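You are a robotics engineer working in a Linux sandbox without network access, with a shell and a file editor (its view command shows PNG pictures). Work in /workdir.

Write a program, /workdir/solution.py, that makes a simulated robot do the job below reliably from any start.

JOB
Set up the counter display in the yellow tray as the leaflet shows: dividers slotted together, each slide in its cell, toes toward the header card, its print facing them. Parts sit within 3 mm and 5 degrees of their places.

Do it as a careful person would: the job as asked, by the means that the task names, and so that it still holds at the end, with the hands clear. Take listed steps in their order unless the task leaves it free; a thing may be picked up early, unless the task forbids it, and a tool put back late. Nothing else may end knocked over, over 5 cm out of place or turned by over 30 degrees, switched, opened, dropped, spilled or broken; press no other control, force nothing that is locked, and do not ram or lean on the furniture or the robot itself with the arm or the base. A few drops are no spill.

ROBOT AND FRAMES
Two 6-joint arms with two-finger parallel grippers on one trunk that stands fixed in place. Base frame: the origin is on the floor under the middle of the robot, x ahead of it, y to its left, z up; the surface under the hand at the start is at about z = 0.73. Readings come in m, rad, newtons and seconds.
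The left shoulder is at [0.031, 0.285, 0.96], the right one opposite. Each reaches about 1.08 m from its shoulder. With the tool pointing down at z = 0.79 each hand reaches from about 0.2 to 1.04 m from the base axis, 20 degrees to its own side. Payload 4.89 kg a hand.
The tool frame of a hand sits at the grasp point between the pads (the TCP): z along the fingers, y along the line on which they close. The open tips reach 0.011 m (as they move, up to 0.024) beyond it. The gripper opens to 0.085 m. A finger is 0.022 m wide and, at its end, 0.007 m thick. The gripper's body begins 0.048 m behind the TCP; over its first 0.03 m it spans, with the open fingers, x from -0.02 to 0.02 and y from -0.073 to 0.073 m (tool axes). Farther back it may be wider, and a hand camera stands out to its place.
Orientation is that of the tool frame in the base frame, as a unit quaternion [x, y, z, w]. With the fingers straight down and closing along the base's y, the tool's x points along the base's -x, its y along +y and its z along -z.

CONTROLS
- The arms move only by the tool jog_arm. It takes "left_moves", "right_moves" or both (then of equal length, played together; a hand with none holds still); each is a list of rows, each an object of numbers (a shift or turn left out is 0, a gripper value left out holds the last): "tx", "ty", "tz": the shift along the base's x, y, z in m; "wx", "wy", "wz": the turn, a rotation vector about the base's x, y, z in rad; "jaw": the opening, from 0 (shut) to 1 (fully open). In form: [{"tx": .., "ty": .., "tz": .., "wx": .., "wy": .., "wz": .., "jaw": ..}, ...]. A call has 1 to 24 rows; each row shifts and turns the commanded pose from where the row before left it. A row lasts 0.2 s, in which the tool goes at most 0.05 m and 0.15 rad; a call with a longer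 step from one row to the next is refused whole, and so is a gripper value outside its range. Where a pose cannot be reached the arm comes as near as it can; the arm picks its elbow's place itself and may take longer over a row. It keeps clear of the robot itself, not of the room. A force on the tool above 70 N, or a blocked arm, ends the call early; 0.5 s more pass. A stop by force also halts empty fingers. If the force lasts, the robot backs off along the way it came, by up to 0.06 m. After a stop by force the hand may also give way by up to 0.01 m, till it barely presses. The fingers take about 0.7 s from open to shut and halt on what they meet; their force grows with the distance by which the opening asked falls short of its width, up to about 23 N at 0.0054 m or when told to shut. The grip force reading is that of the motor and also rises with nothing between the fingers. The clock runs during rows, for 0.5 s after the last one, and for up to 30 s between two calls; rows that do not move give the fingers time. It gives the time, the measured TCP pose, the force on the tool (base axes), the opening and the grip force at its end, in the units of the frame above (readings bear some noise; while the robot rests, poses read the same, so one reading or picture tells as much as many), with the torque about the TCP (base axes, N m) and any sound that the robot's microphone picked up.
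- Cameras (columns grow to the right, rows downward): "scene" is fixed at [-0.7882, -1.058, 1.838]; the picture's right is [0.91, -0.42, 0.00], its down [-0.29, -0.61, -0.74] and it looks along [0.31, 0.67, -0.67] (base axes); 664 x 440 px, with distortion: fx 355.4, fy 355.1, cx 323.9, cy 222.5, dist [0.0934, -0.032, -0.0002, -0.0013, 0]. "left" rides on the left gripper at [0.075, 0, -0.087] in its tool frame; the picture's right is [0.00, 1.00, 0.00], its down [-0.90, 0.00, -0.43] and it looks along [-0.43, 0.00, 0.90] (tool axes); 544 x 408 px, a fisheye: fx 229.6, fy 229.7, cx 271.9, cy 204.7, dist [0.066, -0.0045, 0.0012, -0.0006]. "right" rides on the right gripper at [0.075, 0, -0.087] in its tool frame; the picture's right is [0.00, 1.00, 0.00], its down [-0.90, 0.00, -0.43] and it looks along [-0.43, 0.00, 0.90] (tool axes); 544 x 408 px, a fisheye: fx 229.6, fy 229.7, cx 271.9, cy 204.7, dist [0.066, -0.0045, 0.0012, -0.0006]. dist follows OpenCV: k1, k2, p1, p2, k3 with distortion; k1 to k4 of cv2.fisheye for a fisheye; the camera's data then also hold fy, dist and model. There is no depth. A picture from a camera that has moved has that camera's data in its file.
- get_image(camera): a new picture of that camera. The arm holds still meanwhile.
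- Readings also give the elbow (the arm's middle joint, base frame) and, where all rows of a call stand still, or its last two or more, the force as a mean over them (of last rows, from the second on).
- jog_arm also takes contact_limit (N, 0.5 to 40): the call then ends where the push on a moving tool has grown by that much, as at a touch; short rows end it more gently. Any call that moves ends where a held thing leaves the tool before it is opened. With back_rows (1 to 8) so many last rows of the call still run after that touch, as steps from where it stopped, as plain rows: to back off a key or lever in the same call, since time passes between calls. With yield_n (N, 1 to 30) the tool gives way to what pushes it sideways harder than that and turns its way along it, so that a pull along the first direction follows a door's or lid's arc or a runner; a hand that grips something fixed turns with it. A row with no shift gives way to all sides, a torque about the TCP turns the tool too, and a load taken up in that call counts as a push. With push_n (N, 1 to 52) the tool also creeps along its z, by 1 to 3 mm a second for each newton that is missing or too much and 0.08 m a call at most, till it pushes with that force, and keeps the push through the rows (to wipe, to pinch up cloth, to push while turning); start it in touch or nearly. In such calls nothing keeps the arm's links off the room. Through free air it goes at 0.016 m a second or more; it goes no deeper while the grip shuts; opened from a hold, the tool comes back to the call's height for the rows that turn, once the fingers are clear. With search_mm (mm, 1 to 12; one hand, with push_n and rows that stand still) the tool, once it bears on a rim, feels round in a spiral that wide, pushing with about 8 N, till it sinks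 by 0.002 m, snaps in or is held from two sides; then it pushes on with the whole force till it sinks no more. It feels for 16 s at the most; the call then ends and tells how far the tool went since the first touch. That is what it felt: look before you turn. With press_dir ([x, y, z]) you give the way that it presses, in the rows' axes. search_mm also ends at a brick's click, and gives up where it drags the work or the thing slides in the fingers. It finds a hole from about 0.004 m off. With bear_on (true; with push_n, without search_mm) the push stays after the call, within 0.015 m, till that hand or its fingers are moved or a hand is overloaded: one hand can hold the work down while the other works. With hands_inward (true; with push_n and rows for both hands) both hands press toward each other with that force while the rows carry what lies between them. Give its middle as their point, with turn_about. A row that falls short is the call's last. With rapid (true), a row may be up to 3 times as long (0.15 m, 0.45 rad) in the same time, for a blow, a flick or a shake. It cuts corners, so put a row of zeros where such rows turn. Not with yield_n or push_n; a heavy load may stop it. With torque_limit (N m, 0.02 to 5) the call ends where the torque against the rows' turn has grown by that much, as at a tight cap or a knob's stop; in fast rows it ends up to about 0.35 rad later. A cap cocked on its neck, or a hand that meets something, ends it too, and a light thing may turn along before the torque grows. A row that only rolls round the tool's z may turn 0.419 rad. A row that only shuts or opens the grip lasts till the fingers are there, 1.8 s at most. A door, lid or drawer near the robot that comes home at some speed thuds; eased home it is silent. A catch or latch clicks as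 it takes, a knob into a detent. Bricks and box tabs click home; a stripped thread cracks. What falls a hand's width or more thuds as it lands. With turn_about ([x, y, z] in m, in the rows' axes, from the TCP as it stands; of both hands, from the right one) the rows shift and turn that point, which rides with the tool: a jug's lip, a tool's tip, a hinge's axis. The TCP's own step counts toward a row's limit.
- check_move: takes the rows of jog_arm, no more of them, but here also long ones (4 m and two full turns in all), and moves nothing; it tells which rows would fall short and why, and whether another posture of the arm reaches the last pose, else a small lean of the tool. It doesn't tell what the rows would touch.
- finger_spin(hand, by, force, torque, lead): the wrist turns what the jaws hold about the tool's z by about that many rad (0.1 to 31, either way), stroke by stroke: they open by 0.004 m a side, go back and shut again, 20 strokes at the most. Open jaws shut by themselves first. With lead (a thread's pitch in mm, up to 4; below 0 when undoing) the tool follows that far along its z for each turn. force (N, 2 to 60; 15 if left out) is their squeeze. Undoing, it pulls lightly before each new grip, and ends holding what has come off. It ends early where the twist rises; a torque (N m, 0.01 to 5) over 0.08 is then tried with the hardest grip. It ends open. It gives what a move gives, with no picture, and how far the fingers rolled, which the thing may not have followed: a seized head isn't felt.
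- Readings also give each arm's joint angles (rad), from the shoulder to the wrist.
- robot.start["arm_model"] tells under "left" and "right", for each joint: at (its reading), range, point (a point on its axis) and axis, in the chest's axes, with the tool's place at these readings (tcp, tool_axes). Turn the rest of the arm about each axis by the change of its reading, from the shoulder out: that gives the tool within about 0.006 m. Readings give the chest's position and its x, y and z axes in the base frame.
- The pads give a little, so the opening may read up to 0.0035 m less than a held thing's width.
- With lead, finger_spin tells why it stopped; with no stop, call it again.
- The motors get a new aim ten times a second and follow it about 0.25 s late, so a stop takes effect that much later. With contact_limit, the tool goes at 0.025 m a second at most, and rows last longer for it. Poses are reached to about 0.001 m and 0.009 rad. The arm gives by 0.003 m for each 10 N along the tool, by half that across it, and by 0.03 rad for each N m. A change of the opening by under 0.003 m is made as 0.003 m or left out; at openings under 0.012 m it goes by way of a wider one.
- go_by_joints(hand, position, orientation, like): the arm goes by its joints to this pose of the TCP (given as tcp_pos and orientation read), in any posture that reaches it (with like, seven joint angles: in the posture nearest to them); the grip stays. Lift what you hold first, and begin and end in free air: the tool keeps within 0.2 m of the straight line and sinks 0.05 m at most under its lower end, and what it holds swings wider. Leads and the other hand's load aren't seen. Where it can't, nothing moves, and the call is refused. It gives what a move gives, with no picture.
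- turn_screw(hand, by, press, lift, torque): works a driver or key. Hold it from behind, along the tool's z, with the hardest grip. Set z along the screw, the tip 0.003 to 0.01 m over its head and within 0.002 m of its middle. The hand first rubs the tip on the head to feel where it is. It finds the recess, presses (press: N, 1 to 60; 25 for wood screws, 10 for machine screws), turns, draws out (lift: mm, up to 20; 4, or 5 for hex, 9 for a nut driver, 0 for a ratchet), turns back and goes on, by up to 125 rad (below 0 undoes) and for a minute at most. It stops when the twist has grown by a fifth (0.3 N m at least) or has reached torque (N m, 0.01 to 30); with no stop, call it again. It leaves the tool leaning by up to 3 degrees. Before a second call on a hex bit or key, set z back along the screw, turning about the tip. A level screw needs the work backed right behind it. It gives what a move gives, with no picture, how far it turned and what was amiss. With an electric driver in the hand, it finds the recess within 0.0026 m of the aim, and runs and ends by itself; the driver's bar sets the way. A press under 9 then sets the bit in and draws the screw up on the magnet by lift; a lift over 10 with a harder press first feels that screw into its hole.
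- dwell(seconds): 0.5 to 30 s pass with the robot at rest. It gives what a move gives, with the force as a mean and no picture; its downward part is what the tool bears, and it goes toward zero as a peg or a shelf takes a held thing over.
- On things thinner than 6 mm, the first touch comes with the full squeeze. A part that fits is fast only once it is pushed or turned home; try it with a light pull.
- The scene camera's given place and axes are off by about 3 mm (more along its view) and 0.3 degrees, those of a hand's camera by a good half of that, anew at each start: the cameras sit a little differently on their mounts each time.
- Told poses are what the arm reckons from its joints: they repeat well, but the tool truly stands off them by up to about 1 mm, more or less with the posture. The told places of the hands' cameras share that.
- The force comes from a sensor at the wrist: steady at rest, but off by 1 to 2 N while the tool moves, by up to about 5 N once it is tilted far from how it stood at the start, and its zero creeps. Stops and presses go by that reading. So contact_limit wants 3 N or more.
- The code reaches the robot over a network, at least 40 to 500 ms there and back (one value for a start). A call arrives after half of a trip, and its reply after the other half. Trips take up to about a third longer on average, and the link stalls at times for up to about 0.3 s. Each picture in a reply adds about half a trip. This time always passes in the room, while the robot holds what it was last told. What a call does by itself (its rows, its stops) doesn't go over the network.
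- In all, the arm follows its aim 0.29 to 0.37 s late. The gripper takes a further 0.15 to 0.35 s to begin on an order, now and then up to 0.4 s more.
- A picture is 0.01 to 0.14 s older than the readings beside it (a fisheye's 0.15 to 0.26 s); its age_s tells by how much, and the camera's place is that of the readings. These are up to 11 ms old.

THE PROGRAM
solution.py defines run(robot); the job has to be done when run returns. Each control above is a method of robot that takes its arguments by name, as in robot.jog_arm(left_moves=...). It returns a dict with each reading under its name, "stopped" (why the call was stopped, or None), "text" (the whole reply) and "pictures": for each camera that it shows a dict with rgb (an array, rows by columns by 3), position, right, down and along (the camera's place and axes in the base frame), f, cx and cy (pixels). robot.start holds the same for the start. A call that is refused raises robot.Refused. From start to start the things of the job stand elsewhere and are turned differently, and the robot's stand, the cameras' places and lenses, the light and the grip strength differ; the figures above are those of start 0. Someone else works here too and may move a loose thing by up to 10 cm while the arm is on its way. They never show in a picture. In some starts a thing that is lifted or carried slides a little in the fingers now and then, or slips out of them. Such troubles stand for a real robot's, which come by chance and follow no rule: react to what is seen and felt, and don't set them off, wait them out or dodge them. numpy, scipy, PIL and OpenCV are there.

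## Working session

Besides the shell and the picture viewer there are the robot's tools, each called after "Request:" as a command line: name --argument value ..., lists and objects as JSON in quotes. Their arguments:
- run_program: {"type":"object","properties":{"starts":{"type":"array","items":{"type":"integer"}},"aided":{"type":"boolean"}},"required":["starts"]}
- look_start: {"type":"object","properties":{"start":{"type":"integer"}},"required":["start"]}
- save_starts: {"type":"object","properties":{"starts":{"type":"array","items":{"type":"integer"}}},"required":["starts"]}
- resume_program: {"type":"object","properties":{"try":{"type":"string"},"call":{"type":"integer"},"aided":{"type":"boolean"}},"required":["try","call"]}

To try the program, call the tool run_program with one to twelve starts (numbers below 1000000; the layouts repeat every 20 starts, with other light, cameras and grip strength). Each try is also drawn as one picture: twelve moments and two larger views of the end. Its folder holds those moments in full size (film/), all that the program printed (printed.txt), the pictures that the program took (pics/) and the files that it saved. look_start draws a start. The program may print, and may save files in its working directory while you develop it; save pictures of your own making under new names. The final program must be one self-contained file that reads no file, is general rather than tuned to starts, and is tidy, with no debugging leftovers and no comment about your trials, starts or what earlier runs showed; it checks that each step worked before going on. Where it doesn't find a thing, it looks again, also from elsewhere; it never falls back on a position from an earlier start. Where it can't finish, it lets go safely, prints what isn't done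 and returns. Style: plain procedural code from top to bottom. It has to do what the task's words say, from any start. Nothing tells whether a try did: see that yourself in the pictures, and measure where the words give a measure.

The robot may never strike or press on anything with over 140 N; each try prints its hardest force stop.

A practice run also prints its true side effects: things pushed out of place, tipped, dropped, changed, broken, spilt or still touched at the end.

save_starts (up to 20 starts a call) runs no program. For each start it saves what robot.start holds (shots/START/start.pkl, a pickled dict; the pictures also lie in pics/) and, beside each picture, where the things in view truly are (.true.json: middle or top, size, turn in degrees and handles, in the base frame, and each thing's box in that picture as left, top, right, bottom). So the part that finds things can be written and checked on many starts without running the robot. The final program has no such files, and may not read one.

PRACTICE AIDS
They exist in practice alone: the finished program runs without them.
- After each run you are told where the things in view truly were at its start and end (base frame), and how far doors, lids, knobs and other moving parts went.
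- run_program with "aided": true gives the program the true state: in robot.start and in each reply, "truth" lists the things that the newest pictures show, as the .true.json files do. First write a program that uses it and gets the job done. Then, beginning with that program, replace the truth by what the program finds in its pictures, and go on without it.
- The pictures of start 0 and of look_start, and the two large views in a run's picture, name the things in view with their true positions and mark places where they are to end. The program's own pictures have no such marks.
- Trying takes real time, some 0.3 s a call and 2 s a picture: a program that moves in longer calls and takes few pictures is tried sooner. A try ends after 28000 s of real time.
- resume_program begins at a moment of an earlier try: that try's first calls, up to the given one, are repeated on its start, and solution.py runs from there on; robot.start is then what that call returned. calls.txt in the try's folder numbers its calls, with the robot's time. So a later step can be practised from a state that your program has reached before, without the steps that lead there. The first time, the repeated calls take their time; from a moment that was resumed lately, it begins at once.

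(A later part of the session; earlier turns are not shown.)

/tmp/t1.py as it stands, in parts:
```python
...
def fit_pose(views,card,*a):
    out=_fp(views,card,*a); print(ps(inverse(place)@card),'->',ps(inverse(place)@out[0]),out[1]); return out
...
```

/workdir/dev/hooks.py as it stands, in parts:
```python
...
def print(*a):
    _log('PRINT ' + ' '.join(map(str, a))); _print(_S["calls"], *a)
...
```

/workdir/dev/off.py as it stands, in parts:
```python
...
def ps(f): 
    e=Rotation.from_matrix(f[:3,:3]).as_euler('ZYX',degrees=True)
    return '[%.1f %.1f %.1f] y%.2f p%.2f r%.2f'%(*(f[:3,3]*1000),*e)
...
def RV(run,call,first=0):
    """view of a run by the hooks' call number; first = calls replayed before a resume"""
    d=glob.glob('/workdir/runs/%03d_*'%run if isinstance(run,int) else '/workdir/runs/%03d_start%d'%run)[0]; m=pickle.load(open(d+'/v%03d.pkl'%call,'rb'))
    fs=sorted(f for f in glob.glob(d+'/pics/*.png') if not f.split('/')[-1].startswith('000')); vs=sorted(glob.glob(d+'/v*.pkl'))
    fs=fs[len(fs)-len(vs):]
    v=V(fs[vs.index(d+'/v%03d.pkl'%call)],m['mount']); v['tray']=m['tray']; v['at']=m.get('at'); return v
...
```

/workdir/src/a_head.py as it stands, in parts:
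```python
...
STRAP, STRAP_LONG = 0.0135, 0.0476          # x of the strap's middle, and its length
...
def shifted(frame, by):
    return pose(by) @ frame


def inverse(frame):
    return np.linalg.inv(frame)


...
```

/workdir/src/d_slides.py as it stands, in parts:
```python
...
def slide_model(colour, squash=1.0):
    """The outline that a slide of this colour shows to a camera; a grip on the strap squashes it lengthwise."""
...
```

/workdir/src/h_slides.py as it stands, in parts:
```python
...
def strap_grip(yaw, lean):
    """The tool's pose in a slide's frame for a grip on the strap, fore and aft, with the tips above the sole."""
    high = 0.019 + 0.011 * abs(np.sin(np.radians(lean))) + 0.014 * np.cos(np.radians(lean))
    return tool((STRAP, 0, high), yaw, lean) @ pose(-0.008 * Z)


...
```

Request:
run_program --starts '[104,205,208,213,101,210]' --aided true

```text
start 104: the program ran to its end; ended at 375 s after 207 calls; force stops 0; side effects: none; picture: runs/022_start104/film.png
truly, at the start (base frame, m): display tray middle [0.582, 0.162, 0.756], turned -93.0 degrees; three-slot divider middle [0.658, 0.462, 0.755], turned 24.0 degrees; one-slot divider middle [0.643, 0.497, 0.755], turned 24.0 degrees; one-slot divider middle [0.674, 0.428, 0.755], turned 24.0 degrees; one-slot divider middle [0.69, 0.393, 0.755], turned 24.0 degrees; header card middle [0.628, 0.529, 0.805], turned 24.0 degrees; blue slide middle [0.675, -0.126, 0.752], turned -85.0 degrees; blue slide middle [0.488, -0.224, 0.752], turned -86.0 degrees; pink slide middle [0.707, -0.313, 0.752], turned -104.0 degrees; pink slide middle [0.479, -0.047, 0.752], turned -76.0 degrees; orange slide middle [0.536, -0.33, 0.752], turned -99.0 degrees; orange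 slide middle [0.664, -0.04, 0.752], turned -92.0 degrees; green slide middle [0.493, -0.145, 0.752], turned -85.0 degrees; green slide middle [0.668, -0.224, 0.752], turned -89.0 degrees; card stand middle [0.658, 0.462, 0.741], turned -66.0 degrees
truly, at the end (base frame, m): display tray middle [0.582, 0.162, 0.756], turned -93.0 degrees; three-slot divider middle [0.658, 0.462, 0.755], turned 24.0 degrees; one-slot divider middle [0.643, 0.497, 0.755], turned 24.0 degrees; one-slot divider middle [0.674, 0.428, 0.755], turned 24.0 degrees; one-slot divider middle [0.69, 0.393, 0.755], turned 24.0 degrees; header card middle [0.628, 0.529, 0.805], turned 24.0 degrees; blue slide middle [0.675, -0.126, 0.752], turned -85.0 degrees; blue slide middle [0.492, -0.222, 0.752], turned -87.0 degrees; pink slide middle [0.707, -0.313, 0.752], turned -104.0 degrees; pink slide middle [0.479, -0.047, 0.752], turned -76.0 degrees; orange slide middle [0.536, -0.33, 0.752], turned -99.0 degrees; orange slide middle [0.664, -0.04, 0.752], turned -92.0 degrees; green slide middle [0.493, -0.145, 0.752], turned -85.0 degrees; green slide middle [0.668, -0.224, 0.752], turned -89.0 degrees; card stand middle [0.658, 0.462, 0.741], turned -66.0 degrees; yellow sole layer middle [0.505, 0.694, 0.745], turned -90.0 degrees
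tilt[0] | tool -0.3 0.3 2.5 F-0.7 | err -1.1 -0.6 0.7 sh0.92
RES -25 -0.005 0.031 w33.3 g6.2 Fz3.0 rise1.3  g9.7 tilt[2] | tool 0.4 0.3 1.6 F-1.2 | err -1.1 0.1 1.0 sh0.92
RES -12 -0.003 0.031 w33.3 g8.4 Fz2.5 rise1.4  g9.1 tilt[1] | tool 0.0 0.2 1.9 F0.1 | err -1.6 0.3 0.9 sh0.94
RES 0 0.000 0.031 w33.3 g10.3 Fz3.1 rise1.5  g10.8 tilt[2] | tool 0.4 0.1 2.1 F-0.6 | err -1.0 -0.0 -0.0 sh0.94
RES 0 -0.003 0.031 w33.7 g9.5 Fz6.0 rise1.4  g8.9 tilt[3] | tool 0.0 -0.1 1.6 F-0.4 | err -0.5 1.0 0.3 sh0.97
RES 0 -0.003 0.028 w31.1 g14.5 Fz5.4 rise1.4  g15.0 tilt[3] | tool -0.1 -0.6 2.2 F0.5 | err -1.2 -0.1 0.5 sh0.95
RES -25 -0.004 0.028 w31.4 g14.6 Fz1.5 rise1.4  g14.3 tilt[2] | tool 0.2 -0.1 1.9 F-0.4 | err -1.1 1.0 1.9 sh0.95
RES 0 -0.003 0.034 SLIP 0.034 the right hand did not get to its place (stopped in row 3 (right hand): the held thing left the tool; the commanded pose is now the measured one)
RES -25 -0.003 0.034 w35.5 g5.1 Fz2.0 rise1.0  g6.3 tilt[1] | tool -0.1 0.5 1.8 F-1.1 | err -1.4 0.0 1.1 sh0.92
RES 0 0.003 0.028 SLIP 0.0274 the right hand did not get to its place (stopped in row 5 (right hand): the held thing left the tool; the commanded pose is now the measured one)
RES -25 -0.003 0.031 w33.7 g8.9 Fz4.8 rise1.4  g10.0 tilt[1] | tool 0.0 -0.4 2.3 F-0.8 | err -0.4 -0.1 0.3 sh0.97
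RES -25 -0.005 0.031 w33.3 g11.6 Fz0.6 rise1.2  g9.5 tilt[2] | tool -0.5 0.1 1.7 F-1.0 | err -1.0 0.1 1.5 sh0.97
RES -12 -0.003 0.031 w34.0 g8.8 Fz2.2 rise1.1  g10.1 tilt[2] | tool -0.3 -0.1 2.0 F-0.6 | err -0.9 0.4 1.0 sh0.97
RES 0 0.000 0.031 w33.3 g9.2 Fz4.2 rise1.8  g9.5 tilt[3] | tool 0.4 -0.0 2.1 F-0.1 | err -0.9 0.5 0.3 sh0.98
RES 0 -0.003 0.031 w33.3 g9.0 Fz2.6 rise1.5  g9.0 tilt[2] | tool -0.2 -0.6 2.0 F0.5 | err -0.6 -0.0 0.2 sh0.98
RES 0 -0.003 0.028 w30.3 g14.5 Fz5.1 rise1.9  g14.5 tilt[4] | tool -0.0 0.3 1.6 F-0.5 | err -0.8 -0.5 0.2 sh0.94
RES -25 -0.004 0.028 w31.1 g12.8 Fz1.8 rise1.7  g14.3 tilt[2] | tool -0.5 0.3 2.2 F-0.9 | err -1.0 0.5 0.9 sh0.97
RES 0 -0.003 0.034 SLIP 0.0329 the right hand did not get to its place (stopped in row 1 (right hand): the held thing left the tool; the commanded pose is now the measured one)
RES -25 -0.003 0.034 w35.2 g6.4 Fz2.0 rise1.3  g6.7 tilt[2] | tool -0.1 -0.6 2.0 F-1.1 | err -1.1 0.5 0.9 sh0.95
RES 0 0.003 0.028 SLIP 0.0285 the right hand did not get to its place (stopped in row 4 (right hand): the held thing left the tool; the commanded pose is now the measured one)
207 END real 488 s, sim 375 s, calls 207, looks 43

start 205: the program ran to its end; ended at 394 s after 209 calls; force stops 0; side effects: none; picture: runs/022_start205/film.png
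truly, at the start (base frame, m): display tray middle [0.72, 0.154, 0.756], turned 93.0 degrees; three-slot divider middle [0.853, 0.429, 0.755], turned 1.0 degrees; one-slot divider middle [0.852, 0.467, 0.755], turned 1.0 degrees; one-slot divider middle [0.854, 0.391, 0.755], turned 1.0 degrees; one-slot divider middle [0.855, 0.353, 0.755], turned 1.0 degrees; header card middle [0.851, 0.502, 0.805], turned 1.0 degrees; blue slide middle [0.81, -0.138, 0.752], turned -97.0 degrees; blue slide middle [0.627, -0.223, 0.752], turned -95.0 degrees; pink slide middle [0.836, -0.308, 0.752], turned -89.0 degrees; pink slide middle [0.634, -0.044, 0.752], turned -95.0 degrees; orange slide middle [0.651, -0.326, 0.752], turned -77.0 degrees; orange slide middle [0.818, -0.046, 0.752], turned -96.0 degrees; green slide middle [0.656, -0.124, 0.752], turned -91.0 degrees; green slide middle [0.851, -0.225, 0.752], turned -83.0 degrees; card stand middle [0.853, 0.429, 0.741], turned -89.0 degrees; yellow sole layer middle [0.655, 0.694, 0.745], turned -90.0 degrees
truly, at the end (base frame, m): display tray middle [0.72, 0.154, 0.756], turned 93.0 degrees; three-slot divider middle [0.853, 0.429, 0.755], turned 1.0 degrees; one-slot divider middle [0.852, 0.467, 0.755], turned 1.0 degrees; one-slot divider middle [0.854, 0.391, 0.755], turned 1.0 degrees; one-slot divider middle [0.855, 0.353, 0.755], turned 1.0 degrees; header card middle [0.851, 0.502, 0.805], turned 1.0 degrees; blue slide middle [0.81, -0.138, 0.752], turned -97.0 degrees; blue slide middle [0.63, -0.224, 0.752], turned -94.0 degrees; pink slide middle [0.836, -0.308, 0.752], turned -89.0 degrees; pink slide middle [0.634, -0.044, 0.752], turned -95.0 degrees; orange slide middle [0.6, -0.301, 0.752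], turned -88.0 degrees; orange slide middle [0.818, -0.046, 0.752], turned -96.0 degrees; green slide middle [0.656, -0.124, 0.752], turned -91.0 degrees; green slide middle [0.851, -0.225, 0.752], turned -83.0 degrees; yellow sole layer middle [0.655, 0.694, 0.745], turned -90.0 degrees
RES -25 -0.003 0.031 w34.3 g9.1 Fz2.9 rise1.4  g7.7 tilt[1] | tool 0.0 -0.3 2.6 F-0.8 | err -1.6 0.9 1.1 sh0.92
RES -25 -0.005 0.031 w34.3 g9.2 Fz2.7 rise1.1  g7.7 tilt[2] | tool 0.3 0.5 2.0 F-0.7 | err -1.1 0.2 1.2 sh0.90
RES -12 -0.003 0.031 w34.3 g9.1 Fz2.9 rise1.5  g7.7 tilt[2] | tool 0.0 0.3 1.9 F-0.4 | err -0.8 0.3 0.8 sh0.98
RES 0 0.000 0.031 w34.3 g8.9 Fz3.4 rise1.2  g8.0 tilt[3] | tool 0.1 -0.2 2.2 F-0.1 | err -0.8 -0.2 0.1 sh0.92
RES 0 -0.003 0.031 w33.9 g8.7 Fz3.4 rise1.3  g7.6 tilt[4] | tool -0.0 -0.2 1.8 F-0.4 | err -0.1 -0.0 0.8 sh0.89
RES 0 -0.003 0.028 w32.0 g11.7 Fz4.8 rise1.6  g11.2 tilt[5] | tool 0.1 -0.3 1.9 F-0.4 | err -0.8 -0.4 0.3 sh0.97
RES -25 -0.004 0.028 w32.4 g12.7 Fz3.3 rise1.6  g11.7 tilt[2] | tool -0.2 0.4 2.0 F-0.7 | err -0.6 0.1 0.6 sh0.97
RES 0 -0.003 0.034 w36.3 g5.7 Fz2.8 rise1.2  g5.6 tilt[2] | tool -0.3 -0.0 1.5 F-0.2 | err -0.9 -0.3 0.5 sh0.94
RES -25 -0.003 0.034 w36.3 g6.0 Fz1.7 rise1.1  g5.5 tilt[2] | tool -0.1 0.2 1.3 F-0.7 | err -1.2 0.2 0.9 sh0.89
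RES 0 0.003 0.028 SLIP 0.0281 the right hand did not get to its place (stopped in row 3 (right hand): the held thing left the tool; the commanded pose is now the measured one)
RES -25 -0.003 0.031 w33.9 g9.6 Fz2.8 rise1.4  g8.3 tilt[2] | tool 0.5 -0.4 2.3 F-0.8 | err -1.2 0.7 1.0 sh0.92
RES -25 -0.005 0.031 w34.3 g9.3 Fz2.6 rise1.5  g7.6 tilt[4] | tool -0.1 0.2 4.6 F6.2 | err -0.7 -0.3 0.6 sh0.94
RES -12 -0.003 0.031 w34.3 g9.6 Fz2.9 rise1.6  g8.1 tilt[2] | tool -0.2 -0.7 2.2 F-0.2 | err -1.4 0.5 0.7 sh0.90
RES 0 0.000 0.031 w33.9 g8.6 Fz3.6 rise1.7  g7.3 tilt[4] | tool 0.1 0.8 2.4 F3.2 | err -0.4 -0.4 -0.0 sh0.98
RES 0 -0.003 0.031 w33.9 g9.1 Fz3.4 rise1.5  g8.0 tilt[3] | tool -0.7 0.1 2.5 F0.0 | err -1.4 -0.6 0.5 sh0.87
RES 0 -0.003 0.028 w32.0 g10.8 Fz2.9 rise1.7  g11.3 tilt[5] | tool -0.5 -0.3 2.2 F0.0 | err -0.7 -0.2 0.4 sh0.87
RES -25 -0.004 0.028 SLIP 0.0281 the right hand did not get to its place (stopped in row 4 (right hand): the held thing left the tool; the commanded pose is now the measured one)
RES 0 -0.003 0.034 w36.3 g6.3 Fz2.9 rise1.5  g5.5 tilt[3] | tool -0.4 0.3 2.2 F0.3 | err -0.7 0.6 0.7 sh0.95
RES -25 -0.003 0.034 w36.3 g6.0 Fz2.4 rise1.1  g5.2 tilt[1] | tool -0.2 0.3 2.3 F-0.7 | err -1.2 -0.1 0.3 sh0.90
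RES 0 0.003 0.028 SLIP 0.0281 the right hand did not get to its place (stopped in row 4 (right hand): the held thing left the tool; the commanded pose is now the measured one)
209 END real 494 s, sim 394 s, calls 209, looks 44

start 208: the program ran to its end; ended at 464 s after 215 calls; force stops 0; side effects: none; picture: runs/022_start208/film.png
truly, at the start (base frame, m): display tray middle [0.74, -0.013, 0.756], turned -92.0 degrees; three-slot divider middle [0.863, 0.279, 0.755], turned -15.0 degrees; one-slot divider middle [0.873, 0.316, 0.755], turned -15.0 degrees; one-slot divider middle [0.853, 0.243, 0.755], turned -15.0 degrees; one-slot divider middle [0.843, 0.206, 0.755], turned -15.0 degrees; header card middle [0.882, 0.35, 0.805], turned -15.0 degrees; blue slide middle [0.817, -0.289, 0.752], turned -86.0 degrees; blue slide middle [0.624, -0.373, 0.752], turned -91.0 degrees; pink slide middle [0.941, -0.466, 0.752], turned -85.0 degrees; pink slide middle [0.637, -0.216, 0.752], turned -89.0 degrees; orange slide middle [0.691, -0.49, 0.752], turned 120.0 degrees; orange slide middle [0.794, -0.202, 0.752], turned -89.0 degrees; green slide middle [0.648, -0.291, 0.752], turned -91.0 degrees; green slide middle [0.804, -0.366, 0.752], turned -94.0 degrees
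truly, at the end (base frame, m): display tray middle [0.74, -0.013, 0.756], turned -92.0 degrees; three-slot divider middle [0.863, 0.279, 0.755], turned -15.0 degrees; one-slot divider middle [0.873, 0.316, 0.755], turned -15.0 degrees; one-slot divider middle [0.853, 0.243, 0.755], turned -15.0 degrees; one-slot divider middle [0.843, 0.206, 0.755], turned -15.0 degrees; header card middle [0.882, 0.35, 0.805], turned -15.0 degrees; blue slide middle [0.817, -0.289, 0.752], turned -86.0 degrees; blue slide middle [0.623, -0.373, 0.752], turned -91.0 degrees; pink slide middle [0.941, -0.466, 0.752], turned -85.0 degrees; pink slide middle [0.637, -0.216, 0.752], turned -89.0 degrees; orange slide middle [0.691, -0.49, 0.752], turned 120.0 degrees; orange slide middle [0.794, -0.202, 0.752], turned -89.0 degrees; green slide middle [0.648, -0.291, 0.752], turned -91.0 degrees; green slide middle [0.804, -0.366, 0.752], turned -94.0 degrees; yellow sole layer middle [0.655, 0.544, 0.745], turned -90.0 degrees; black sole layer middle [0.655, 0.632, 0.745], turned -90.0 degrees
RES -25 -0.003 0.031 w33.6 g9.5 Fz2.7 rise1.3  g9.2 tilt[1] | tool 0.3 -0.5 1.5 F-0.5 | err -0.5 0.5 1.1 sh0.97
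RES -25 -0.005 0.031 w33.3 g9.4 Fz2.5 rise0.7  g10.1 tilt[1] | tool 0.2 0.2 2.4 F-0.4 | err -0.5 0.2 1.6 sh0.95
RES -12 -0.003 0.031 w33.6 g10.6 Fz5.3 rise1.5  g9.9 tilt[1] | tool 0.8 -0.4 2.2 F-0.5 | err -0.8 0.4 0.7 sh0.94
RES 0 0.000 0.031 w33.3 g9.7 Fz3.0 rise1.5  g10.1 tilt[2] | tool 0.7 0.4 2.0 F0.0 | err -0.5 0.0 -0.1 sh0.95
RES 0 -0.003 0.031 w33.6 g7.7 Fz2.8 rise1.8  g8.9 tilt[1] | tool 0.0 -0.2 4.0 F4.9 | err -0.6 -0.7 0.5 sh0.97
RES 0 -0.003 0.028 w31.4 g15.9 Fz5.4 rise1.8  g14.0 tilt[2] | tool -0.2 -0.2 2.1 F0.4 | err -0.5 0.4 0.3 sh0.98
RES -25 -0.004 0.028 w31.4 g14.9 Fz2.9 rise2.0  g14.3 tilt[2] | tool -0.7 -0.3 2.0 F-0.3 | err -0.4 0.2 1.2 sh0.98
RES 0 -0.003 0.034 w35.8 g5.9 Fz3.0 rise1.0  g6.4 tilt[1] | tool 0.2 -0.2 1.6 F0.3 | err -0.4 0.3 -0.1 sh0.95
RES -25 -0.003 0.034 w35.5 g6.8 Fz2.8 rise0.8  g6.3 tilt[1] | tool 0.7 -0.2 2.5 F-0.7 | err -0.8 0.2 0.7 sh0.95
RES 0 0.003 0.028 w30.7 g14.9 Fz4.7 rise1.4  g14.1 tilt[3] | tool 0.5 -0.3 1.9 F1.6 | err -0.5 0.0 -0.2 sh0.98
RES -25 -0.003 0.031 w33.6 g10.5 Fz4.9 rise1.5  g10.3 tilt[1] | tool -0.8 0.7 1.9 F-1.1 | err -0.1 -0.4 0.5 sh0.95
RES -25 -0.005 0.031 w33.6 g8.8 Fz2.4 rise1.3  g9.6 tilt[2] | tool 0.4 -0.1 1.9 F-0.1 | err -0.8 0.5 1.5 sh0.98
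RES -12 -0.003 0.031 w33.6 g8.5 Fz3.2 rise1.4  g9.3 tilt[1] | tool -0.1 -0.5 1.4 F0.1 | err -0.1 0.1 0.5 sh0.97
RES 0 0.000 0.031 w33.6 g9.9 Fz5.0 rise1.4  g9.6 tilt[2] | tool -0.1 0.3 2.0 F0.3 | err -0.5 0.2 0.4 sh0.97
RES 0 -0.003 0.031 w33.3 g9.5 Fz3.1 rise1.6  g9.4 tilt[2] | tool 1.1 0.6 1.7 F0.1 | err -0.7 0.4 -0.1 sh0.97
RES 0 -0.003 0.028 w31.7 g15.5 Fz4.3 rise1.4  g14.8 tilt[2] | tool 0.1 0.1 1.9 F0.3 | err -0.5 0.2 0.1 sh0.97
RES -25 -0.004 0.028 w31.7 g15.0 Fz5.2 rise1.7  g14.7 tilt[2] | tool -0.2 -0.4 1.7 F0.2 | err -0.6 0.9 1.2 sh0.98
RES 0 -0.003 0.034 w35.5 g3.3 Fz2.4 rise0.4  g5.7 tilt[1] | tool 0.3 0.3 2.5 F-0.4 | err -0.5 -0.4 -0.1 sh0.95
RES -25 -0.003 0.034 w35.5 g6.1 Fz2.3 rise0.9  g6.0 tilt[1] | tool 0.3 0.1 2.0 F-0.6 | err -0.7 0.9 0.8 sh0.98
RES 0 0.003 0.028 w31.4 g14.9 Fz5.3 rise2.2  g14.8 tilt[3] | tool -0.1 0.2 2.4 F0.7 | err -0.5 0.3 -0.2 sh0.98
215 END real 596 s, sim 463 s, calls 215, looks 47

start 213: the program ran to its end; ended at 432 s after 226 calls; force stops 0; side effects: none; picture: runs/022_start213/film.png
truly, at the start (base frame, m): display tray middle [0.833, 0.092, 0.756], turned 89.0 degrees; three-slot divider middle [0.822, 0.356, 0.755], turned 4.0 degrees; one-slot divider middle [0.82, 0.394, 0.755], turned 4.0 degrees; one-slot divider middle [0.824, 0.318, 0.755], turned 4.0 degrees; one-slot divider middle [0.827, 0.28, 0.755], turned 4.0 degrees; header card middle [0.817, 0.429, 0.805], turned 4.0 degrees; blue slide middle [0.894, -0.189, 0.752], turned -91.0 degrees; blue slide middle [0.685, -0.278, 0.752], turned -93.0 degrees; pink slide middle [0.89, -0.364, 0.752], turned -96.0 degrees; pink slide middle [0.689, -0.103, 0.752], turned -84.0 degrees; orange slide middle [0.707, -0.38,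 0.752], turned -59.0 degrees; orange slide middle [0.863, -0.115, 0.752], turned -94.0 degrees; green slide middle [0.684, -0.187, 0.752], turned -98.0 degrees; green slide middle [0.838, -0.273, 0.752], turned -94.0 degrees; card stand middle [0.822, 0.356, 0.741], turned -86.0 degrees; yellow sole layer middle [0.705, 0.644, 0.745], turned -90.0 degrees
truly, at the end (base frame, m): display tray middle [0.833, 0.092, 0.756], turned 89.0 degrees; three-slot divider middle [0.822, 0.356, 0.755], turned 4.0 degrees; one-slot divider middle [0.82, 0.394, 0.755], turned 4.0 degrees; one-slot divider middle [0.824, 0.318, 0.755], turned 4.0 degrees; one-slot divider middle [0.827, 0.28, 0.755], turned 4.0 degrees; header card middle [0.817, 0.429, 0.805], turned 4.0 degrees; blue slide middle [0.894, -0.189, 0.752], turned -91.0 degrees; blue slide middle [0.692, -0.281, 0.752], turned -87.0 degrees; pink slide middle [0.89, -0.364, 0.752], turned -96.0 degrees; pink slide middle [0.689, -0.103, 0.752], turned -84.0 degrees; orange slide middle [0.707, -0.38, 0.752], turned -59.0 degrees; orange slide middle [0.863, -0.115, 0.752], turned -94.0 degrees; green slide middle [0.684, -0.187, 0.752], turned -98.0 degrees; green slide middle [0.838, -0.273, 0.752], turned -94.0 degrees; yellow sole layer middle [0.705, 0.644, 0.745], turned -90.0 degrees
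11 Trying again: the pictures of the tray do not agree.
RES -25 -0.003 0.031 w33.2 g8.8 Fz2.4 rise1.4  g10.0 tilt[1] | tool 0.4 0.3 2.5 F-0.3 | err 0.5 0.2 1.1 sh0.98
RES -25 -0.005 0.031 w33.6 g9.8 Fz2.0 rise0.8  g9.7 tilt[1] | tool 0.0 0.3 1.6 F-0.4 | err 0.0 0.9 1.4 sh0.98
RES -12 -0.003 0.031 w33.6 g9.4 Fz2.1 rise1.0  g9.8 tilt[2] | tool 0.3 -0.1 2.0 F-0.2 | err 0.3 -0.0 0.6 sh0.95
RES 0 0.000 0.031 w33.2 g8.9 Fz2.7 rise1.3  g9.9 tilt[2] | tool 0.3 0.1 2.9 F-0.5 | err -0.4 -0.6 0.5 sh0.94
RES 0 -0.003 0.031 w33.2 g9.6 Fz2.3 rise1.2  g9.5 tilt[2] | tool -0.2 -0.1 1.7 F0.2 | err 0.7 0.2 -0.1 sh0.98
RES 0 -0.003 0.028 w31.2 g15.3 Fz4.7 rise1.5  g14.7 tilt[3] | tool -0.0 0.1 2.5 F-0.5 | err 0.3 0.2 0.2 sh0.95
RES -25 -0.004 0.028 w31.2 g13.5 Fz3.6 rise1.4  g13.9 tilt[2] | tool -0.3 -0.5 2.1 F-0.2 | err 0.5 0.7 1.6 sh0.98
RES 0 -0.003 0.034 w35.6 g5.8 Fz2.5 rise0.9  g6.1 tilt[1] | tool 0.4 0.3 2.3 F-0.4 | err -0.3 0.3 0.3 sh0.97
RES -25 -0.003 0.034 w35.6 g7.4 Fz1.7 rise1.0  g7.3 tilt[1] | tool 0.3 0.3 2.2 F-0.6 | err 0.2 -0.8 0.5 sh0.95
RES 0 0.003 0.028 w31.2 g13.7 Fz2.5 rise1.7  g14.1 tilt[5] | tool -0.2 -0.4 2.5 F-0.3 | err -0.1 -0.5 0.4 sh0.98
RES -25 -0.003 0.031 w33.6 g12.0 Fz2.5 rise1.2  g10.6 tilt[1] | tool -0.2 -0.7 2.1 F-0.9 | err 0.3 -0.3 0.4 sh0.95
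RES -25 -0.005 0.031 w33.6 g9.3 Fz2.6 rise1.2  g9.0 tilt[1] | tool -0.2 0.2 2.4 F-1.2 | err 0.2 -0.2 1.3 sh0.94
RES -12 -0.003 0.031 w33.2 g10.7 Fz3.6 rise1.5  g10.3 tilt[2] | tool -0.3 -0.1 2.3 F-0.5 | err 0.7 0.3 0.3 sh0.97
RES 0 0.000 0.031 w33.6 g8.7 Fz2.1 rise1.4  g9.0 tilt[2] | tool -0.1 -0.4 2.2 F-0.5 | err 0.6 0.9 0.2 sh0.95
RES 0 -0.003 0.031 w33.2 g8.6 Fz3.3 rise1.6  g9.1 tilt[2] | tool 0.1 -0.2 2.3 F-0.9 | err 0.7 -0.3 0.2 sh0.98
RES 0 -0.003 0.028 w31.2 g15.5 Fz3.7 rise1.6  g15.5 tilt[3] | tool 0.8 -0.3 1.7 F-0.7 | err 0.5 0.1 0.4 sh0.98
RES -25 -0.004 0.028 w31.2 g16.6 Fz3.7 rise1.5  g14.7 tilt[2] | tool 0.2 0.3 1.8 F-1.4 | err 0.0 0.3 1.1 sh0.98
RES 0 -0.003 0.034 w35.6 g6.4 Fz2.3 rise1.3  g6.2 tilt[1] | tool -0.5 0.6 2.0 F-1.5 | err 0.2 0.3 -0.1 sh0.97
RES -25 -0.003 0.034 w35.6 g5.5 Fz1.5 rise1.1  g6.1 tilt[0] | tool -0.2 0.1 2.0 F-2.1 | err 0.2 0.2 0.7 sh0.95
RES 0 0.003 0.028 SLIP 0.018 the right hand did not get to its place (stopped in row 4 (right hand): the held thing left the tool; the commanded pose is now the measured one)
226 END real 516 s, sim 432 s, calls 226, looks 51

start 101: the program ran to its end; ended at 408 s after 217 calls; force stops 0; side effects: none; picture: runs/022_start101/film.png
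truly, at the start (base frame, m): display tray middle [0.672, 0.055, 0.756], turned -91.0 degrees; three-slot divider middle [0.757, 0.321, 0.755], turned -5.0 degrees; one-slot divider middle [0.76, 0.359, 0.755], turned -5.0 degrees; one-slot divider middle [0.753, 0.283, 0.755], turned -5.0 degrees; one-slot divider middle [0.75, 0.245, 0.755], turned -5.0 degrees; header card middle [0.763, 0.393, 0.805], turned -5.0 degrees; blue slide middle [0.805, -0.242, 0.752], turned -95.0 degrees; blue slide middle [0.577, -0.318, 0.752], turned -93.0 degrees; pink slide middle [0.898, -0.375, 0.752], turned -82.0 degrees; pink slide middle [0.575, -0.16, 0.752], turned -83.0 degrees; orange slide middle [0.571, -0.393, 0.752], turned -92.0 degrees; orange slide middle [0.794, -0.156, 0.752], turned -97.0 degrees; green slide middle [0.6, -0.242, 0.752], turned -93.0 degrees; green slide middle [0.728, -0.328, 0.752], turned -92.0 degrees; card stand middle [0.757, 0.321, 0.741], turned -95.0 degrees
truly, at the end (base frame, m): display tray middle [0.672, 0.055, 0.756], turned -91.0 degrees; three-slot divider middle [0.757, 0.321, 0.755], turned -5.0 degrees; one-slot divider middle [0.76, 0.359, 0.755], turned -5.0 degrees; one-slot divider middle [0.753, 0.283, 0.755], turned -5.0 degrees; one-slot divider middle [0.75, 0.245, 0.755], turned -5.0 degrees; header card middle [0.763, 0.393, 0.805], turned -5.0 degrees; blue slide middle [0.805, -0.242, 0.752], turned -96.0 degrees; blue slide middle [0.577, -0.318, 0.752], turned -93.0 degrees; pink slide middle [0.898, -0.375, 0.752], turned -82.0 degrees; pink slide middle [0.575, -0.16, 0.752], turned -83.0 degrees; orange slide middle [0.571, -0.393, 0.752], turned -92.0 degrees; orange slide middle [0.734, -0.152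, 0.752], turned -91.0 degrees; green slide middle [0.6, -0.242, 0.752], turned -93.0 degrees; green slide middle [0.728, -0.328, 0.752], turned -92.0 degrees; leaflet middle [1.023, -0.104, 0.863], turned -86.0 degrees; yellow sole layer middle [0.605, 0.594, 0.745], turned -90.0 degrees
RES -25 -0.003 0.031 w34.6 g9.3 Fz3.4 rise1.4  g8.6 tilt[2] | tool -0.3 0.4 2.3 F0.7 | err 0.5 0.9 0.1 sh0.97
RES -25 -0.005 0.031 w34.9 g9.1 Fz3.2 rise1.6  g8.2 tilt[2] | tool 0.5 -0.8 2.4 F1.5 | err 0.2 0.0 -0.1 sh0.98
RES -12 -0.003 0.031 w34.6 g9.1 Fz3.9 rise0.6  g8.7 tilt[1] | tool 0.1 0.0 1.8 F0.4 | err 0.6 -0.2 -0.2 sh0.97
RES 0 0.000 0.031 w34.9 g9.2 Fz3.1 rise1.2  g8.9 tilt[1] | tool -0.1 0.3 1.6 F0.4 | err 0.4 -0.7 -0.4 sh1.00
RES 0 -0.003 0.031 w34.6 g8.9 Fz3.1 rise1.3  g8.5 tilt[1] | tool 0.3 -0.2 2.2 F0.3 | err 0.7 0.3 -0.0 sh0.98
RES 0 -0.003 0.028 w32.4 g10.4 Fz3.9 rise1.5  g11.2 tilt[2] | tool 0.1 -0.1 2.2 F0.2 | err 0.5 -0.0 -0.3 sh0.97
RES -25 -0.004 0.028 w32.4 g11.6 Fz2.8 rise2.0  g11.6 tilt[2] | tool -0.1 0.2 2.2 F0.2 | err 0.9 -0.4 0.2 sh0.95
RES 0 -0.003 0.034 w36.4 g5.2 Fz3.1 rise1.4  g5.4 tilt[1] | tool -0.1 0.3 1.7 F0.2 | err 0.2 0.3 -0.6 sh1.00
RES -25 -0.003 0.034 w36.4 g5.2 Fz3.3 rise1.0  g5.2 tilt[1] | tool -0.2 0.1 24.5 F0.8 | err -7.9 6.7 -2.8 sh0.98
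RES 0 0.003 0.028 w32.0 g11.1 Fz3.0 rise1.5  g11.9 tilt[2] | tool -0.0 0.2 2.7 F0.5 | err 0.5 0.6 -0.8 sh0.98
RES -25 -0.003 0.031 w34.6 g8.6 Fz3.6 rise1.3  g8.7 tilt[1] | tool -0.3 -0.6 2.8 F0.1 | err 0.2 0.5 0.0 sh0.95
RES -25 -0.005 0.031 w34.6 g8.9 Fz3.9 rise1.4  g8.7 tilt[3] | tool 0.5 -0.4 3.0 F3.4 | err 0.4 1.2 -0.3 sh0.98
RES -12 -0.003 0.031 w34.6 g9.2 Fz3.1 rise1.6  g8.3 tilt[2] | tool 0.3 0.1 2.8 F-0.2 | err -0.8 0.3 -0.3 sh0.95
RES 0 0.000 0.031 w34.6 g9.2 Fz3.3 rise1.1  g8.5 tilt[1] | tool 0.5 0.2 2.8 F0.0 | err 0.3 0.4 -0.3 sh0.98
RES 0 -0.003 0.031 w33.8 g9.4 Fz2.8 rise1.4  g8.0 tilt[1] | tool 0.6 0.0 2.2 F0.0 | err -0.0 0.0 -0.3 sh0.97
RES 0 -0.003 0.028 w32.4 g10.4 Fz5.3 rise1.6  g11.7 tilt[1] | tool 0.3 -0.1 1.7 F2.1 | err -0.2 -0.5 -0.4 sh0.97
RES -25 -0.004 0.028 w32.4 g11.7 Fz4.5 rise2.2  g11.8 tilt[3] | tool -0.3 0.5 2.5 F2.1 | err 0.3 0.3 0.4 sh1.00
RES 0 -0.003 0.034 w36.4 g6.3 Fz3.1 rise1.0  g6.5 tilt[0] | tool -0.0 -0.4 1.8 F-0.1 | err 0.3 0.2 -0.3 sh0.95
RES -25 -0.003 0.034 w36.0 g5.4 Fz3.4 rise0.8  g6.3 tilt[0] | tool -0.2 -0.1 2.9 F0.7 | err 0.6 0.6 -0.1 sh0.98
RES 0 0.003 0.028 w32.4 g11.2 Fz4.8 rise1.5  g11.6 tilt[1] | tool -0.3 0.1 3.0 F0.3 | err 0.3 0.1 -0.3 sh1.00
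217 END real 499 s, sim 408 s, calls 217, looks 48

start 210: the program ran to its end; ended at 375 s after 215 calls; force stops 0; side effects: none; picture: runs/022_start210/film.png
truly, at the start (base frame, m): display tray middle [0.727, 0.135, 0.756], turned -89.0 degrees; three-slot divider middle [0.729, 0.417, 0.755], turned -16.0 degrees; one-slot divider middle [0.739, 0.453, 0.755], turned -16.0 degrees; one-slot divider middle [0.718, 0.38, 0.755], turned -16.0 degrees; one-slot divider middle [0.708, 0.344, 0.755], turned -16.0 degrees; header card middle [0.749, 0.487, 0.805], turned -16.0 degrees; blue slide middle [0.832, -0.189, 0.752], turned -94.0 degrees; blue slide middle [0.659, -0.29, 0.752], turned -79.0 degrees; pink slide middle [0.842, -0.404, 0.752], turned 112.0 degrees; pink slide middle [0.649, -0.104, 0.752], turned -101.0 degrees; orange slide middle [0.626, -0.387, 0.752], turned 82.0 degrees; orange slide middle [0.816, -0.096, 0.752], turned -85.0 degrees; green slide middle [0.645, -0.19, 0.752], turned -86.0 degrees; green slide middle [0.839, -0.272, 0.752], turned -95.0 degrees; card stand middle [0.729, 0.417, 0.741], turned -106.0 degrees
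truly, at the end (base frame, m): display tray middle [0.727, 0.135, 0.756], turned -89.0 degrees; three-slot divider middle [0.729, 0.417, 0.755], turned -16.0 degrees; one-slot divider middle [0.739, 0.453, 0.755], turned -16.0 degrees; one-slot divider middle [0.718, 0.38, 0.755], turned -16.0 degrees; one-slot divider middle [0.708, 0.344, 0.755], turned -16.0 degrees; header card middle [0.749, 0.487, 0.805], turned -16.0 degrees; blue slide middle [0.832, -0.189, 0.752], turned -94.0 degrees; blue slide middle [0.659, -0.29, 0.752], turned -79.0 degrees; pink slide middle [0.842, -0.404, 0.752], turned 112.0 degrees; pink slide middle [0.649, -0.104, 0.752], turned -101.0 degrees; orange slide middle [0.626, -0.387, 0.752], turned 82.0 degrees; orange slide middle [0.816, -0.096, 0.752], turned -85.0 degrees; green slide middle [0.645, -0.19, 0.752], turned -86.0 degrees; green slide middle [0.839, -0.272, 0.752], turned -95.0 degrees; yellow sole layer middle [0.655, 0.644, 0.745], turned -90.0 degrees; card stand middle [0.729, 0.417, 0.741], turned -106.0 degrees
RES -25 -0.003 0.031 w34.0 g9.0 Fz1.4 rise1.1  g8.7 tilt[1] | tool -0.5 0.4 1.6 F-1.3 | err -0.2 0.3 1.1 sh0.90
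RES -25 -0.005 0.031 w34.4 g9.2 Fz1.6 rise1.3  g8.9 tilt[1] | tool -0.1 -0.5 2.0 F-2.1 | err -0.7 0.1 1.6 sh0.89
RES -12 -0.003 0.031 w34.0 g9.2 Fz2.7 rise1.2  g9.0 tilt[1] | tool 0.2 -0.1 2.1 F-0.8 | err -0.3 -0.2 0.7 sh0.92
RES 0 0.000 0.031 w34.4 g8.8 Fz3.2 rise1.3  g9.1 tilt[1] | tool -0.3 -0.1 1.9 F-0.6 | err -0.3 -0.1 0.3 sh0.92
RES 0 -0.003 0.031 w34.0 g8.2 Fz3.7 rise1.4  g8.8 tilt[1] | tool 0.4 0.3 2.2 F0.2 | err -0.6 -0.5 0.5 sh0.92
RES 0 -0.003 0.028 w32.0 g15.1 Fz2.9 rise1.7  g12.2 tilt[2] | tool -0.2 0.1 2.4 F-0.3 | err -0.1 0.3 1.0 sh0.98
RES -25 -0.004 0.028 w32.0 g11.9 Fz2.9 rise1.3  g11.9 tilt[2] | tool 0.4 0.2 2.0 F-0.8 | err -0.3 0.6 1.3 sh0.94
RES 0 -0.003 0.034 w36.0 g6.3 Fz3.1 rise1.4  g5.8 tilt[1] | tool 0.2 -0.3 2.2 F0.3 | err -0.8 -0.2 0.8 sh0.91
RES -25 -0.003 0.034 w36.0 g7.7 Fz0.5 rise1.1  g6.1 tilt[1] | tool 0.1 0.1 2.3 F-1.9 | err -0.6 -0.4 1.9 sh0.94
RES 0 0.003 0.028 w32.4 g12.0 Fz5.4 rise1.3  g12.5 tilt[1] | tool -0.3 -0.1 2.3 F-0.6 | err -0.2 0.2 -0.1 sh0.87
RES -25 -0.003 0.031 w34.0 g9.4 Fz1.3 rise1.3  g8.5 tilt[2] | tool 0.2 -0.3 2.8 F-1.7 | err -0.8 -0.9 1.2 sh0.89
RES -25 -0.005 0.031 w34.0 g9.1 Fz2.3 rise1.2  g9.1 tilt[2] | tool 0.7 -0.4 1.6 F-1.6 | err -0.6 0.5 1.8 sh0.92
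RES -12 -0.003 0.031 w34.4 g9.5 Fz2.6 rise1.6  g8.8 tilt[3] | tool -0.6 -0.6 2.7 F-1.0 | err 0.1 -0.1 0.5 sh0.93
RES 0 0.000 0.031 w34.4 g9.2 Fz3.2 rise1.3  g9.0 tilt[1] | tool 0.7 -0.3 1.5 F-0.4 | err 0.0 0.2 0.2 sh0.95
RES 0 -0.003 0.031 w34.0 g8.6 Fz3.1 rise1.5  g9.5 tilt[1] | tool 0.2 0.4 2.0 F0.1 | err -0.1 0.2 0.0 sh0.95
RES 0 -0.003 0.028 w32.4 g10.9 Fz2.8 rise1.6  g12.7 tilt[2] | tool -0.6 0.2 1.8 F0.6 | err -0.0 0.6 0.3 sh0.94
RES -25 -0.004 0.028 w32.0 g11.3 Fz1.4 rise1.2  g12.9 tilt[2] | tool 0.1 -0.2 1.7 F-2.1 | err -0.3 0.5 1.5 sh0.97
RES 0 -0.003 0.034 w36.0 g7.7 Fz3.8 rise1.1  g5.5 tilt[1] | tool 1.0 0.2 2.3 F-0.1 | err -0.5 -0.9 0.1 sh0.94
RES -25 -0.003 0.034 w36.0 g7.2 Fz1.0 rise0.7  g5.4 tilt[1] | tool 0.0 -0.2 1.7 F-1.4 | err -0.5 -0.5 1.5 sh0.92
RES 0 0.003 0.028 w32.4 g12.1 Fz2.4 rise1.3  g12.3 tilt[1] | tool -0.2 -0.6 2.1 F-0.2 | err -0.7 0.4 0.2 sh0.89
215 END real 497 s, sim 375 s, calls 215, looks 47
```

```bash
cd /workdir; cat > /tmp/c.py <<'E'
exec(open('/workdir/dev/off.py').read())
import re
from multiprocessing import Pool
def job(s):
    d='/workdir/runs/022_start%d'%s
    L=open(d+'/log.txt').read().split('\n')
    res=[l for l in open(d+'/printed.txt') if l.startswith('RES') and 'SLIP' not in l]
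    looks=[(i,int(l.split()[0])) for i,l in enumerate(L) if ' : LOOK' in l]
    out=[]
    for (i,call),r in zip(looks,res):
        lean,dz,shut=r.split()[1:4]; wd=float(re.search(r' w(\S+)',r).group(1))/1000
        if float(dz)>0.001: continue
        v=RV((22,s),call)
        prev=[l for l in L[:i] if 'measure: fit' in l][-1]; yaw=float(re.search(r'\] y(\S+)',prev).group(1))
        colour=re.search(r'find_slide: (\w+) \[',''.join(L)).group(1)
        side=-90 if abs(yaw)<90 else 90
        grip=shifted(strap_grip(side,float(lean)),float(dz)*Z)
        g=v['at']['right']@inverse(grip)
        row=[]
        for extra in (0.001,0.003,0.005):
            f,sh=fit_pose([v],g,slide_model(colour,(wd+extra)/STRAP_LONG),[0.0001,0.005,0.003,8,1,1],(8,5,3,2))
            row.append(sh)
            if extra==0.003: e=inverse(g)@f
        f,sh=fit_pose([v],g,slide_model(colour,(wd+0.003)/STRAP_LONG),[0.0001,0.003,0.0005,1,0.3,0.5],(8,5,3,2))
        out.append('%s %s %s sh %.2f %.2f %.2f | %s | tight %.2f y%.1f | %s %s'%(lean,dz,shut,*row,ps(e),sh,(inverse(g)@f)[1,3]*1000,re.search(r'tilt\S+',r).group(0),r.split('|')[-1].strip()))
    return s,out
with Pool(6) as p:
    for s,out in p.map(job,[104,205,208,213]):
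        print(s); print('\n'.join(o for o in out if ' 0.031 ' in o))
E
nproc; time python3 /tmp/c.py
```

```text
2multiprocessing.pool.RemoteTraceback: 
"""
Traceback (most recent call last):
  File "/tmp/c.py", line 21, in job
    f,sh=fit_pose([v],g,slide_model(colour,(wd+extra)/STRAP_LONG),[0.0001,0.005,0.003,8,1,1],(8,5,3,2))
         ~~~~~~~~^^^^^^^^^^^^^^^^^^^^^^^^^^^^^^^^^^^^^^^^^^^^^^^^^^^^^^^^^^^^^^^^^^^^^^^^^^^^^^^^^^^^^^
  File "<string>", line 249, in fit_pose
  File "<string>", line 232, in fit
  File "<string>", line 558, in outline
KeyError: 'r'
"""

The above exception was the direct cause of the following exception:

Traceback (most recent call last):
  File "/tmp/c.py", line 28, in <module>
    for s,out in p.map(job,[104,205,208,213]):
                 ~~~~~^^^^^^^^^^^^^^^^^^^^^^^
KeyError: 'r'

real	0m0.802s
user	0m0.810s
sys	0m0.190s
```

```bash
cd /workdir; sed -i "s/find_slide: (\\\\w+) \\\\\[/find_slide: (\\\\w\\\\w+) \\\\[/" /tmp/c.py; grep -n colour= /tmp/c.py; time python3 /tmp/c.py
```

```text
15:        colour=re.search(r'find_slide: (\w\w+) \[',''.join(L)).group(1)
104
-25 -0.003 0.031 sh 0.33 0.83 0.76 | [-0.1 -0.0 -0.8] y0.30 p2.91 r-1.39 | tight 0.71 y0.0 | tilt[0] err -1.1 -0.6 0.7 sh0.92
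-25 -0.005 0.031 sh 0.31 0.72 0.83 | [-0.0 1.3 -2.1] y2.01 p0.50 r3.19 | tight 0.71 y0.7 | tilt[2] err -1.1 0.1 1.0 sh0.92
-12 -0.003 0.031 sh 0.75 0.67 0.81 | [-0.1 0.5 1.2] y1.34 p1.05 r-5.72 | tight 0.60 y1.3 | tilt[1] err -1.6 0.3 0.9 sh0.94
0 0.000 0.031 sh 0.63 0.76 0.72 | [-0.1 -0.1 1.2] y1.48 p1.13 r-7.77 | tight 0.47 y0.6 | tilt[2] err -1.0 -0.0 -0.0 sh0.94
0 -0.003 0.031 sh 0.62 0.61 0.65 | [-0.1 1.1 1.7] y1.10 p1.47 r-8.29 | tight 0.40 y1.6 | tilt[3] err -0.5 1.0 0.3 sh0.97
-25 -0.003 0.031 sh 0.29 0.79 0.85 | [-0.1 0.0 -2.7] y0.61 p0.95 r0.63 | tight 0.68 y-0.4 | tilt[1] err -0.4 -0.1 0.3 sh0.97
-25 -0.005 0.031 sh 0.32 0.74 0.82 | [-0.0 1.0 -2.2] y2.27 p1.10 r2.22 | tight 0.67 y0.5 | tilt[2] err -1.0 0.1 1.5 sh0.97
-12 -0.003 0.031 sh 0.68 0.75 0.65 | [-0.1 0.9 -3.1] y1.49 p1.28 r1.47 | tight 0.68 y0.8 | tilt[2] err -0.9 0.4 1.0 sh0.97
0 0.000 0.031 sh 0.63 0.69 0.66 | [-0.0 0.9 3.5] y1.34 p0.89 r-9.08 | tight 0.40 y1.1 | tilt[3] err -0.9 0.5 0.3 sh0.98
0 -0.003 0.031 sh 0.69 0.61 0.64 | [-0.0 -0.5 1.7] y1.16 p0.46 r-10.32 | tight 0.44 y0.9 | tilt[2] err -0.6 -0.0 0.2 sh0.98
205
-25 -0.003 0.031 sh 0.59 0.76 0.77 | [-0.0 1.1 0.4] y1.47 p1.56 r-0.97 | tight 0.70 y0.8 | tilt[1] err -1.6 0.9 1.1 sh0.92
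-25 -0.005 0.031 sh 0.40 0.67 0.82 | [-0.0 1.0 -0.2] y2.45 p1.29 r1.26 | tight 0.60 y0.4 | tilt[2] err -1.1 0.2 1.2 sh0.90
-12 -0.003 0.031 sh 0.70 0.70 0.77 | [-0.1 0.1 1.7] y1.57 p1.35 r-5.64 | tight 0.58 y0.7 | tilt[2] err -0.8 0.3 0.8 sh0.98
0 0.000 0.031 sh 0.62 0.64 0.72 | [-0.0 -0.3 3.1] y0.96 p0.62 r-9.83 | tight 0.47 y0.2 | tilt[3] err -0.8 -0.2 0.1 sh0.92
0 -0.003 0.031 sh 0.57 0.70 0.63 | [-0.0 -0.9 -2.6] y2.75 p1.98 r3.90 | tight 0.33 y0.8 | tilt[4] err -0.1 -0.0 0.8 sh0.89
-25 -0.003 0.031 sh 0.67 0.72 0.80 | [-0.0 0.6 2.4] y1.71 p1.52 r-2.45 | tight 0.52 y0.6 | tilt[2] err -1.2 0.7 1.0 sh0.92
-25 -0.005 0.031 sh 0.74 0.61 0.78 | [0.0 -0.4 -1.4] y2.63 p1.33 r-2.17 | tight 0.53 y-0.0 | tilt[4] err -0.7 -0.3 0.6 sh0.94
-12 -0.003 0.031 sh 0.61 0.65 0.72 | [-0.1 0.5 -2.5] y1.24 p0.49 r0.49 | tight 0.63 y0.7 | tilt[2] err -1.4 0.5 0.7 sh0.90
0 0.000 0.031 sh 0.60 0.65 0.62 | [-0.1 -0.4 -3.7] y3.24 p1.62 r5.98 | tight 0.40 y1.2 | tilt[4] err -0.4 -0.4 -0.0 sh0.98
0 -0.003 0.031 sh 0.60 0.59 0.62 | [-0.0 -0.4 2.9] y1.16 p0.55 r-12.10 | tight 0.44 y0.8 | tilt[3] err -1.4 -0.6 0.5 sh0.87
208
-25 -0.003 0.031 sh 0.41 0.75 0.78 | [-0.0 0.2 0.9] y2.01 p2.13 r-2.67 | tight 0.69 y0.6 | tilt[1] err -0.5 0.5 1.1 sh0.97
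-25 -0.005 0.031 sh 0.31 0.76 0.75 | [-0.1 1.1 -2.7] y2.08 p0.94 r1.62 | tight 0.66 y0.2 | tilt[1] err -0.5 0.2 1.6 sh0.95
-12 -0.003 0.031 sh 0.73 0.83 0.76 | [-0.1 -0.0 -1.7] y1.16 p1.47 r-3.86 | tight 0.74 y0.8 | tilt[1] err -0.8 0.4 0.7 sh0.94
0 0.000 0.031 sh 0.68 0.74 0.76 | [-0.1 -0.9 -0.4] y1.22 p1.03 r-8.35 | tight 0.56 y0.5 | tilt[2] err -0.5 0.0 -0.1 sh0.95
0 -0.003 0.031 sh 0.68 0.72 0.80 | [-0.0 -2.1 -1.6] y0.84 p1.97 r-9.44 | tight 0.61 y0.1 | tilt[1] err -0.6 -0.7 0.5 sh0.97
-25 -0.003 0.031 sh 0.33 0.88 0.86 | [-0.1 -0.4 -1.9] y0.65 p2.60 r-1.62 | tight 0.69 y-0.3 | tilt[1] err -0.1 -0.4 0.5 sh0.95
-25 -0.005 0.031 sh 0.38 0.75 0.68 | [-0.0 0.2 -1.5] y2.78 p1.45 r-1.08 | tight 0.54 y-0.3 | tilt[2] err -0.8 0.5 1.5 sh0.98
-12 -0.003 0.031 sh 0.71 0.76 0.80 | [-0.1 -0.5 -0.6] y1.38 p1.13 r-5.39 | tight 0.69 y0.4 | tilt[1] err -0.1 0.1 0.5 sh0.97
0 0.000 0.031 sh 0.67 0.82 0.73 | [-0.1 -1.6 -3.5] y0.68 p1.58 r-9.79 | tight 0.67 y1.0 | tilt[2] err -0.5 0.2 0.4 sh0.97
0 -0.003 0.031 sh 0.68 0.79 0.73 | [-0.1 -1.0 -1.8] y0.43 p1.78 r-10.82 | tight 0.64 y1.3 | tilt[2] err -0.7 0.4 -0.1 sh0.97
213
-25 -0.003 0.031 sh 0.55 0.95 0.71 | [-0.0 1.1 -1.6] y1.72 p2.51 r0.05 | tight 0.88 y0.9 | tilt[1] err 0.5 0.2 1.1 sh0.98
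-25 -0.005 0.031 sh 0.37 0.95 0.80 | [0.1 0.9 -2.9] y2.78 p1.66 r-0.10 | tight 0.53 y0.4 | tilt[1] err 0.0 0.9 1.4 sh0.98
-12 -0.003 0.031 sh 0.70 0.93 0.80 | [-0.1 -0.7 -1.0] y1.96 p0.85 r-6.23 | tight 0.80 y0.5 | tilt[2] err 0.3 -0.0 0.6 sh0.95
0 0.000 0.031 sh 0.66 0.78 0.74 | [-0.1 -0.2 1.8] y1.58 p1.09 r-5.76 | tight 0.56 y0.3 | tilt[2] err -0.4 -0.6 0.5 sh0.94
0 -0.003 0.031 sh 0.68 0.80 0.80 | [-0.1 -0.2 -0.5] y1.19 p2.04 r-3.66 | tight 0.72 y0.5 | tilt[2] err 0.7 0.2 -0.1 sh0.98
-25 -0.003 0.031 sh 0.50 0.88 0.82 | [-0.1 -0.6 -1.8] y0.74 p1.59 r-1.45 | tight 0.80 y-0.4 | tilt[1] err 0.3 -0.3 0.4 sh0.95
-25 -0.005 0.031 sh 0.40 0.93 0.81 | [-0.0 0.1 -1.5] y1.95 p2.19 r-0.11 | tight 0.85 y-0.1 | tilt[1] err 0.2 -0.2 1.3 sh0.94
-12 -0.003 0.031 sh 0.72 0.90 0.76 | [-0.1 -0.5 -1.5] y1.67 p1.32 r-5.42 | tight 0.78 y0.7 | tilt[2] err 0.7 0.3 0.3 sh0.97
0 0.000 0.031 sh 0.71 0.76 0.72 | [-0.1 0.4 0.4] y1.20 p1.77 r-3.37 | tight 0.54 y0.8 | tilt[2] err 0.6 0.9 0.2 sh0.95
0 -0.003 0.031 sh 0.73 0.85 0.82 | [-0.1 -0.1 -0.3] y1.23 p2.01 r-2.23 | tight 0.78 y0.2 | tilt[2] err 0.7 -0.3 0.2 sh0.98
real	0m10.178s
user	0m19.199s
sys	0m0.275s
```

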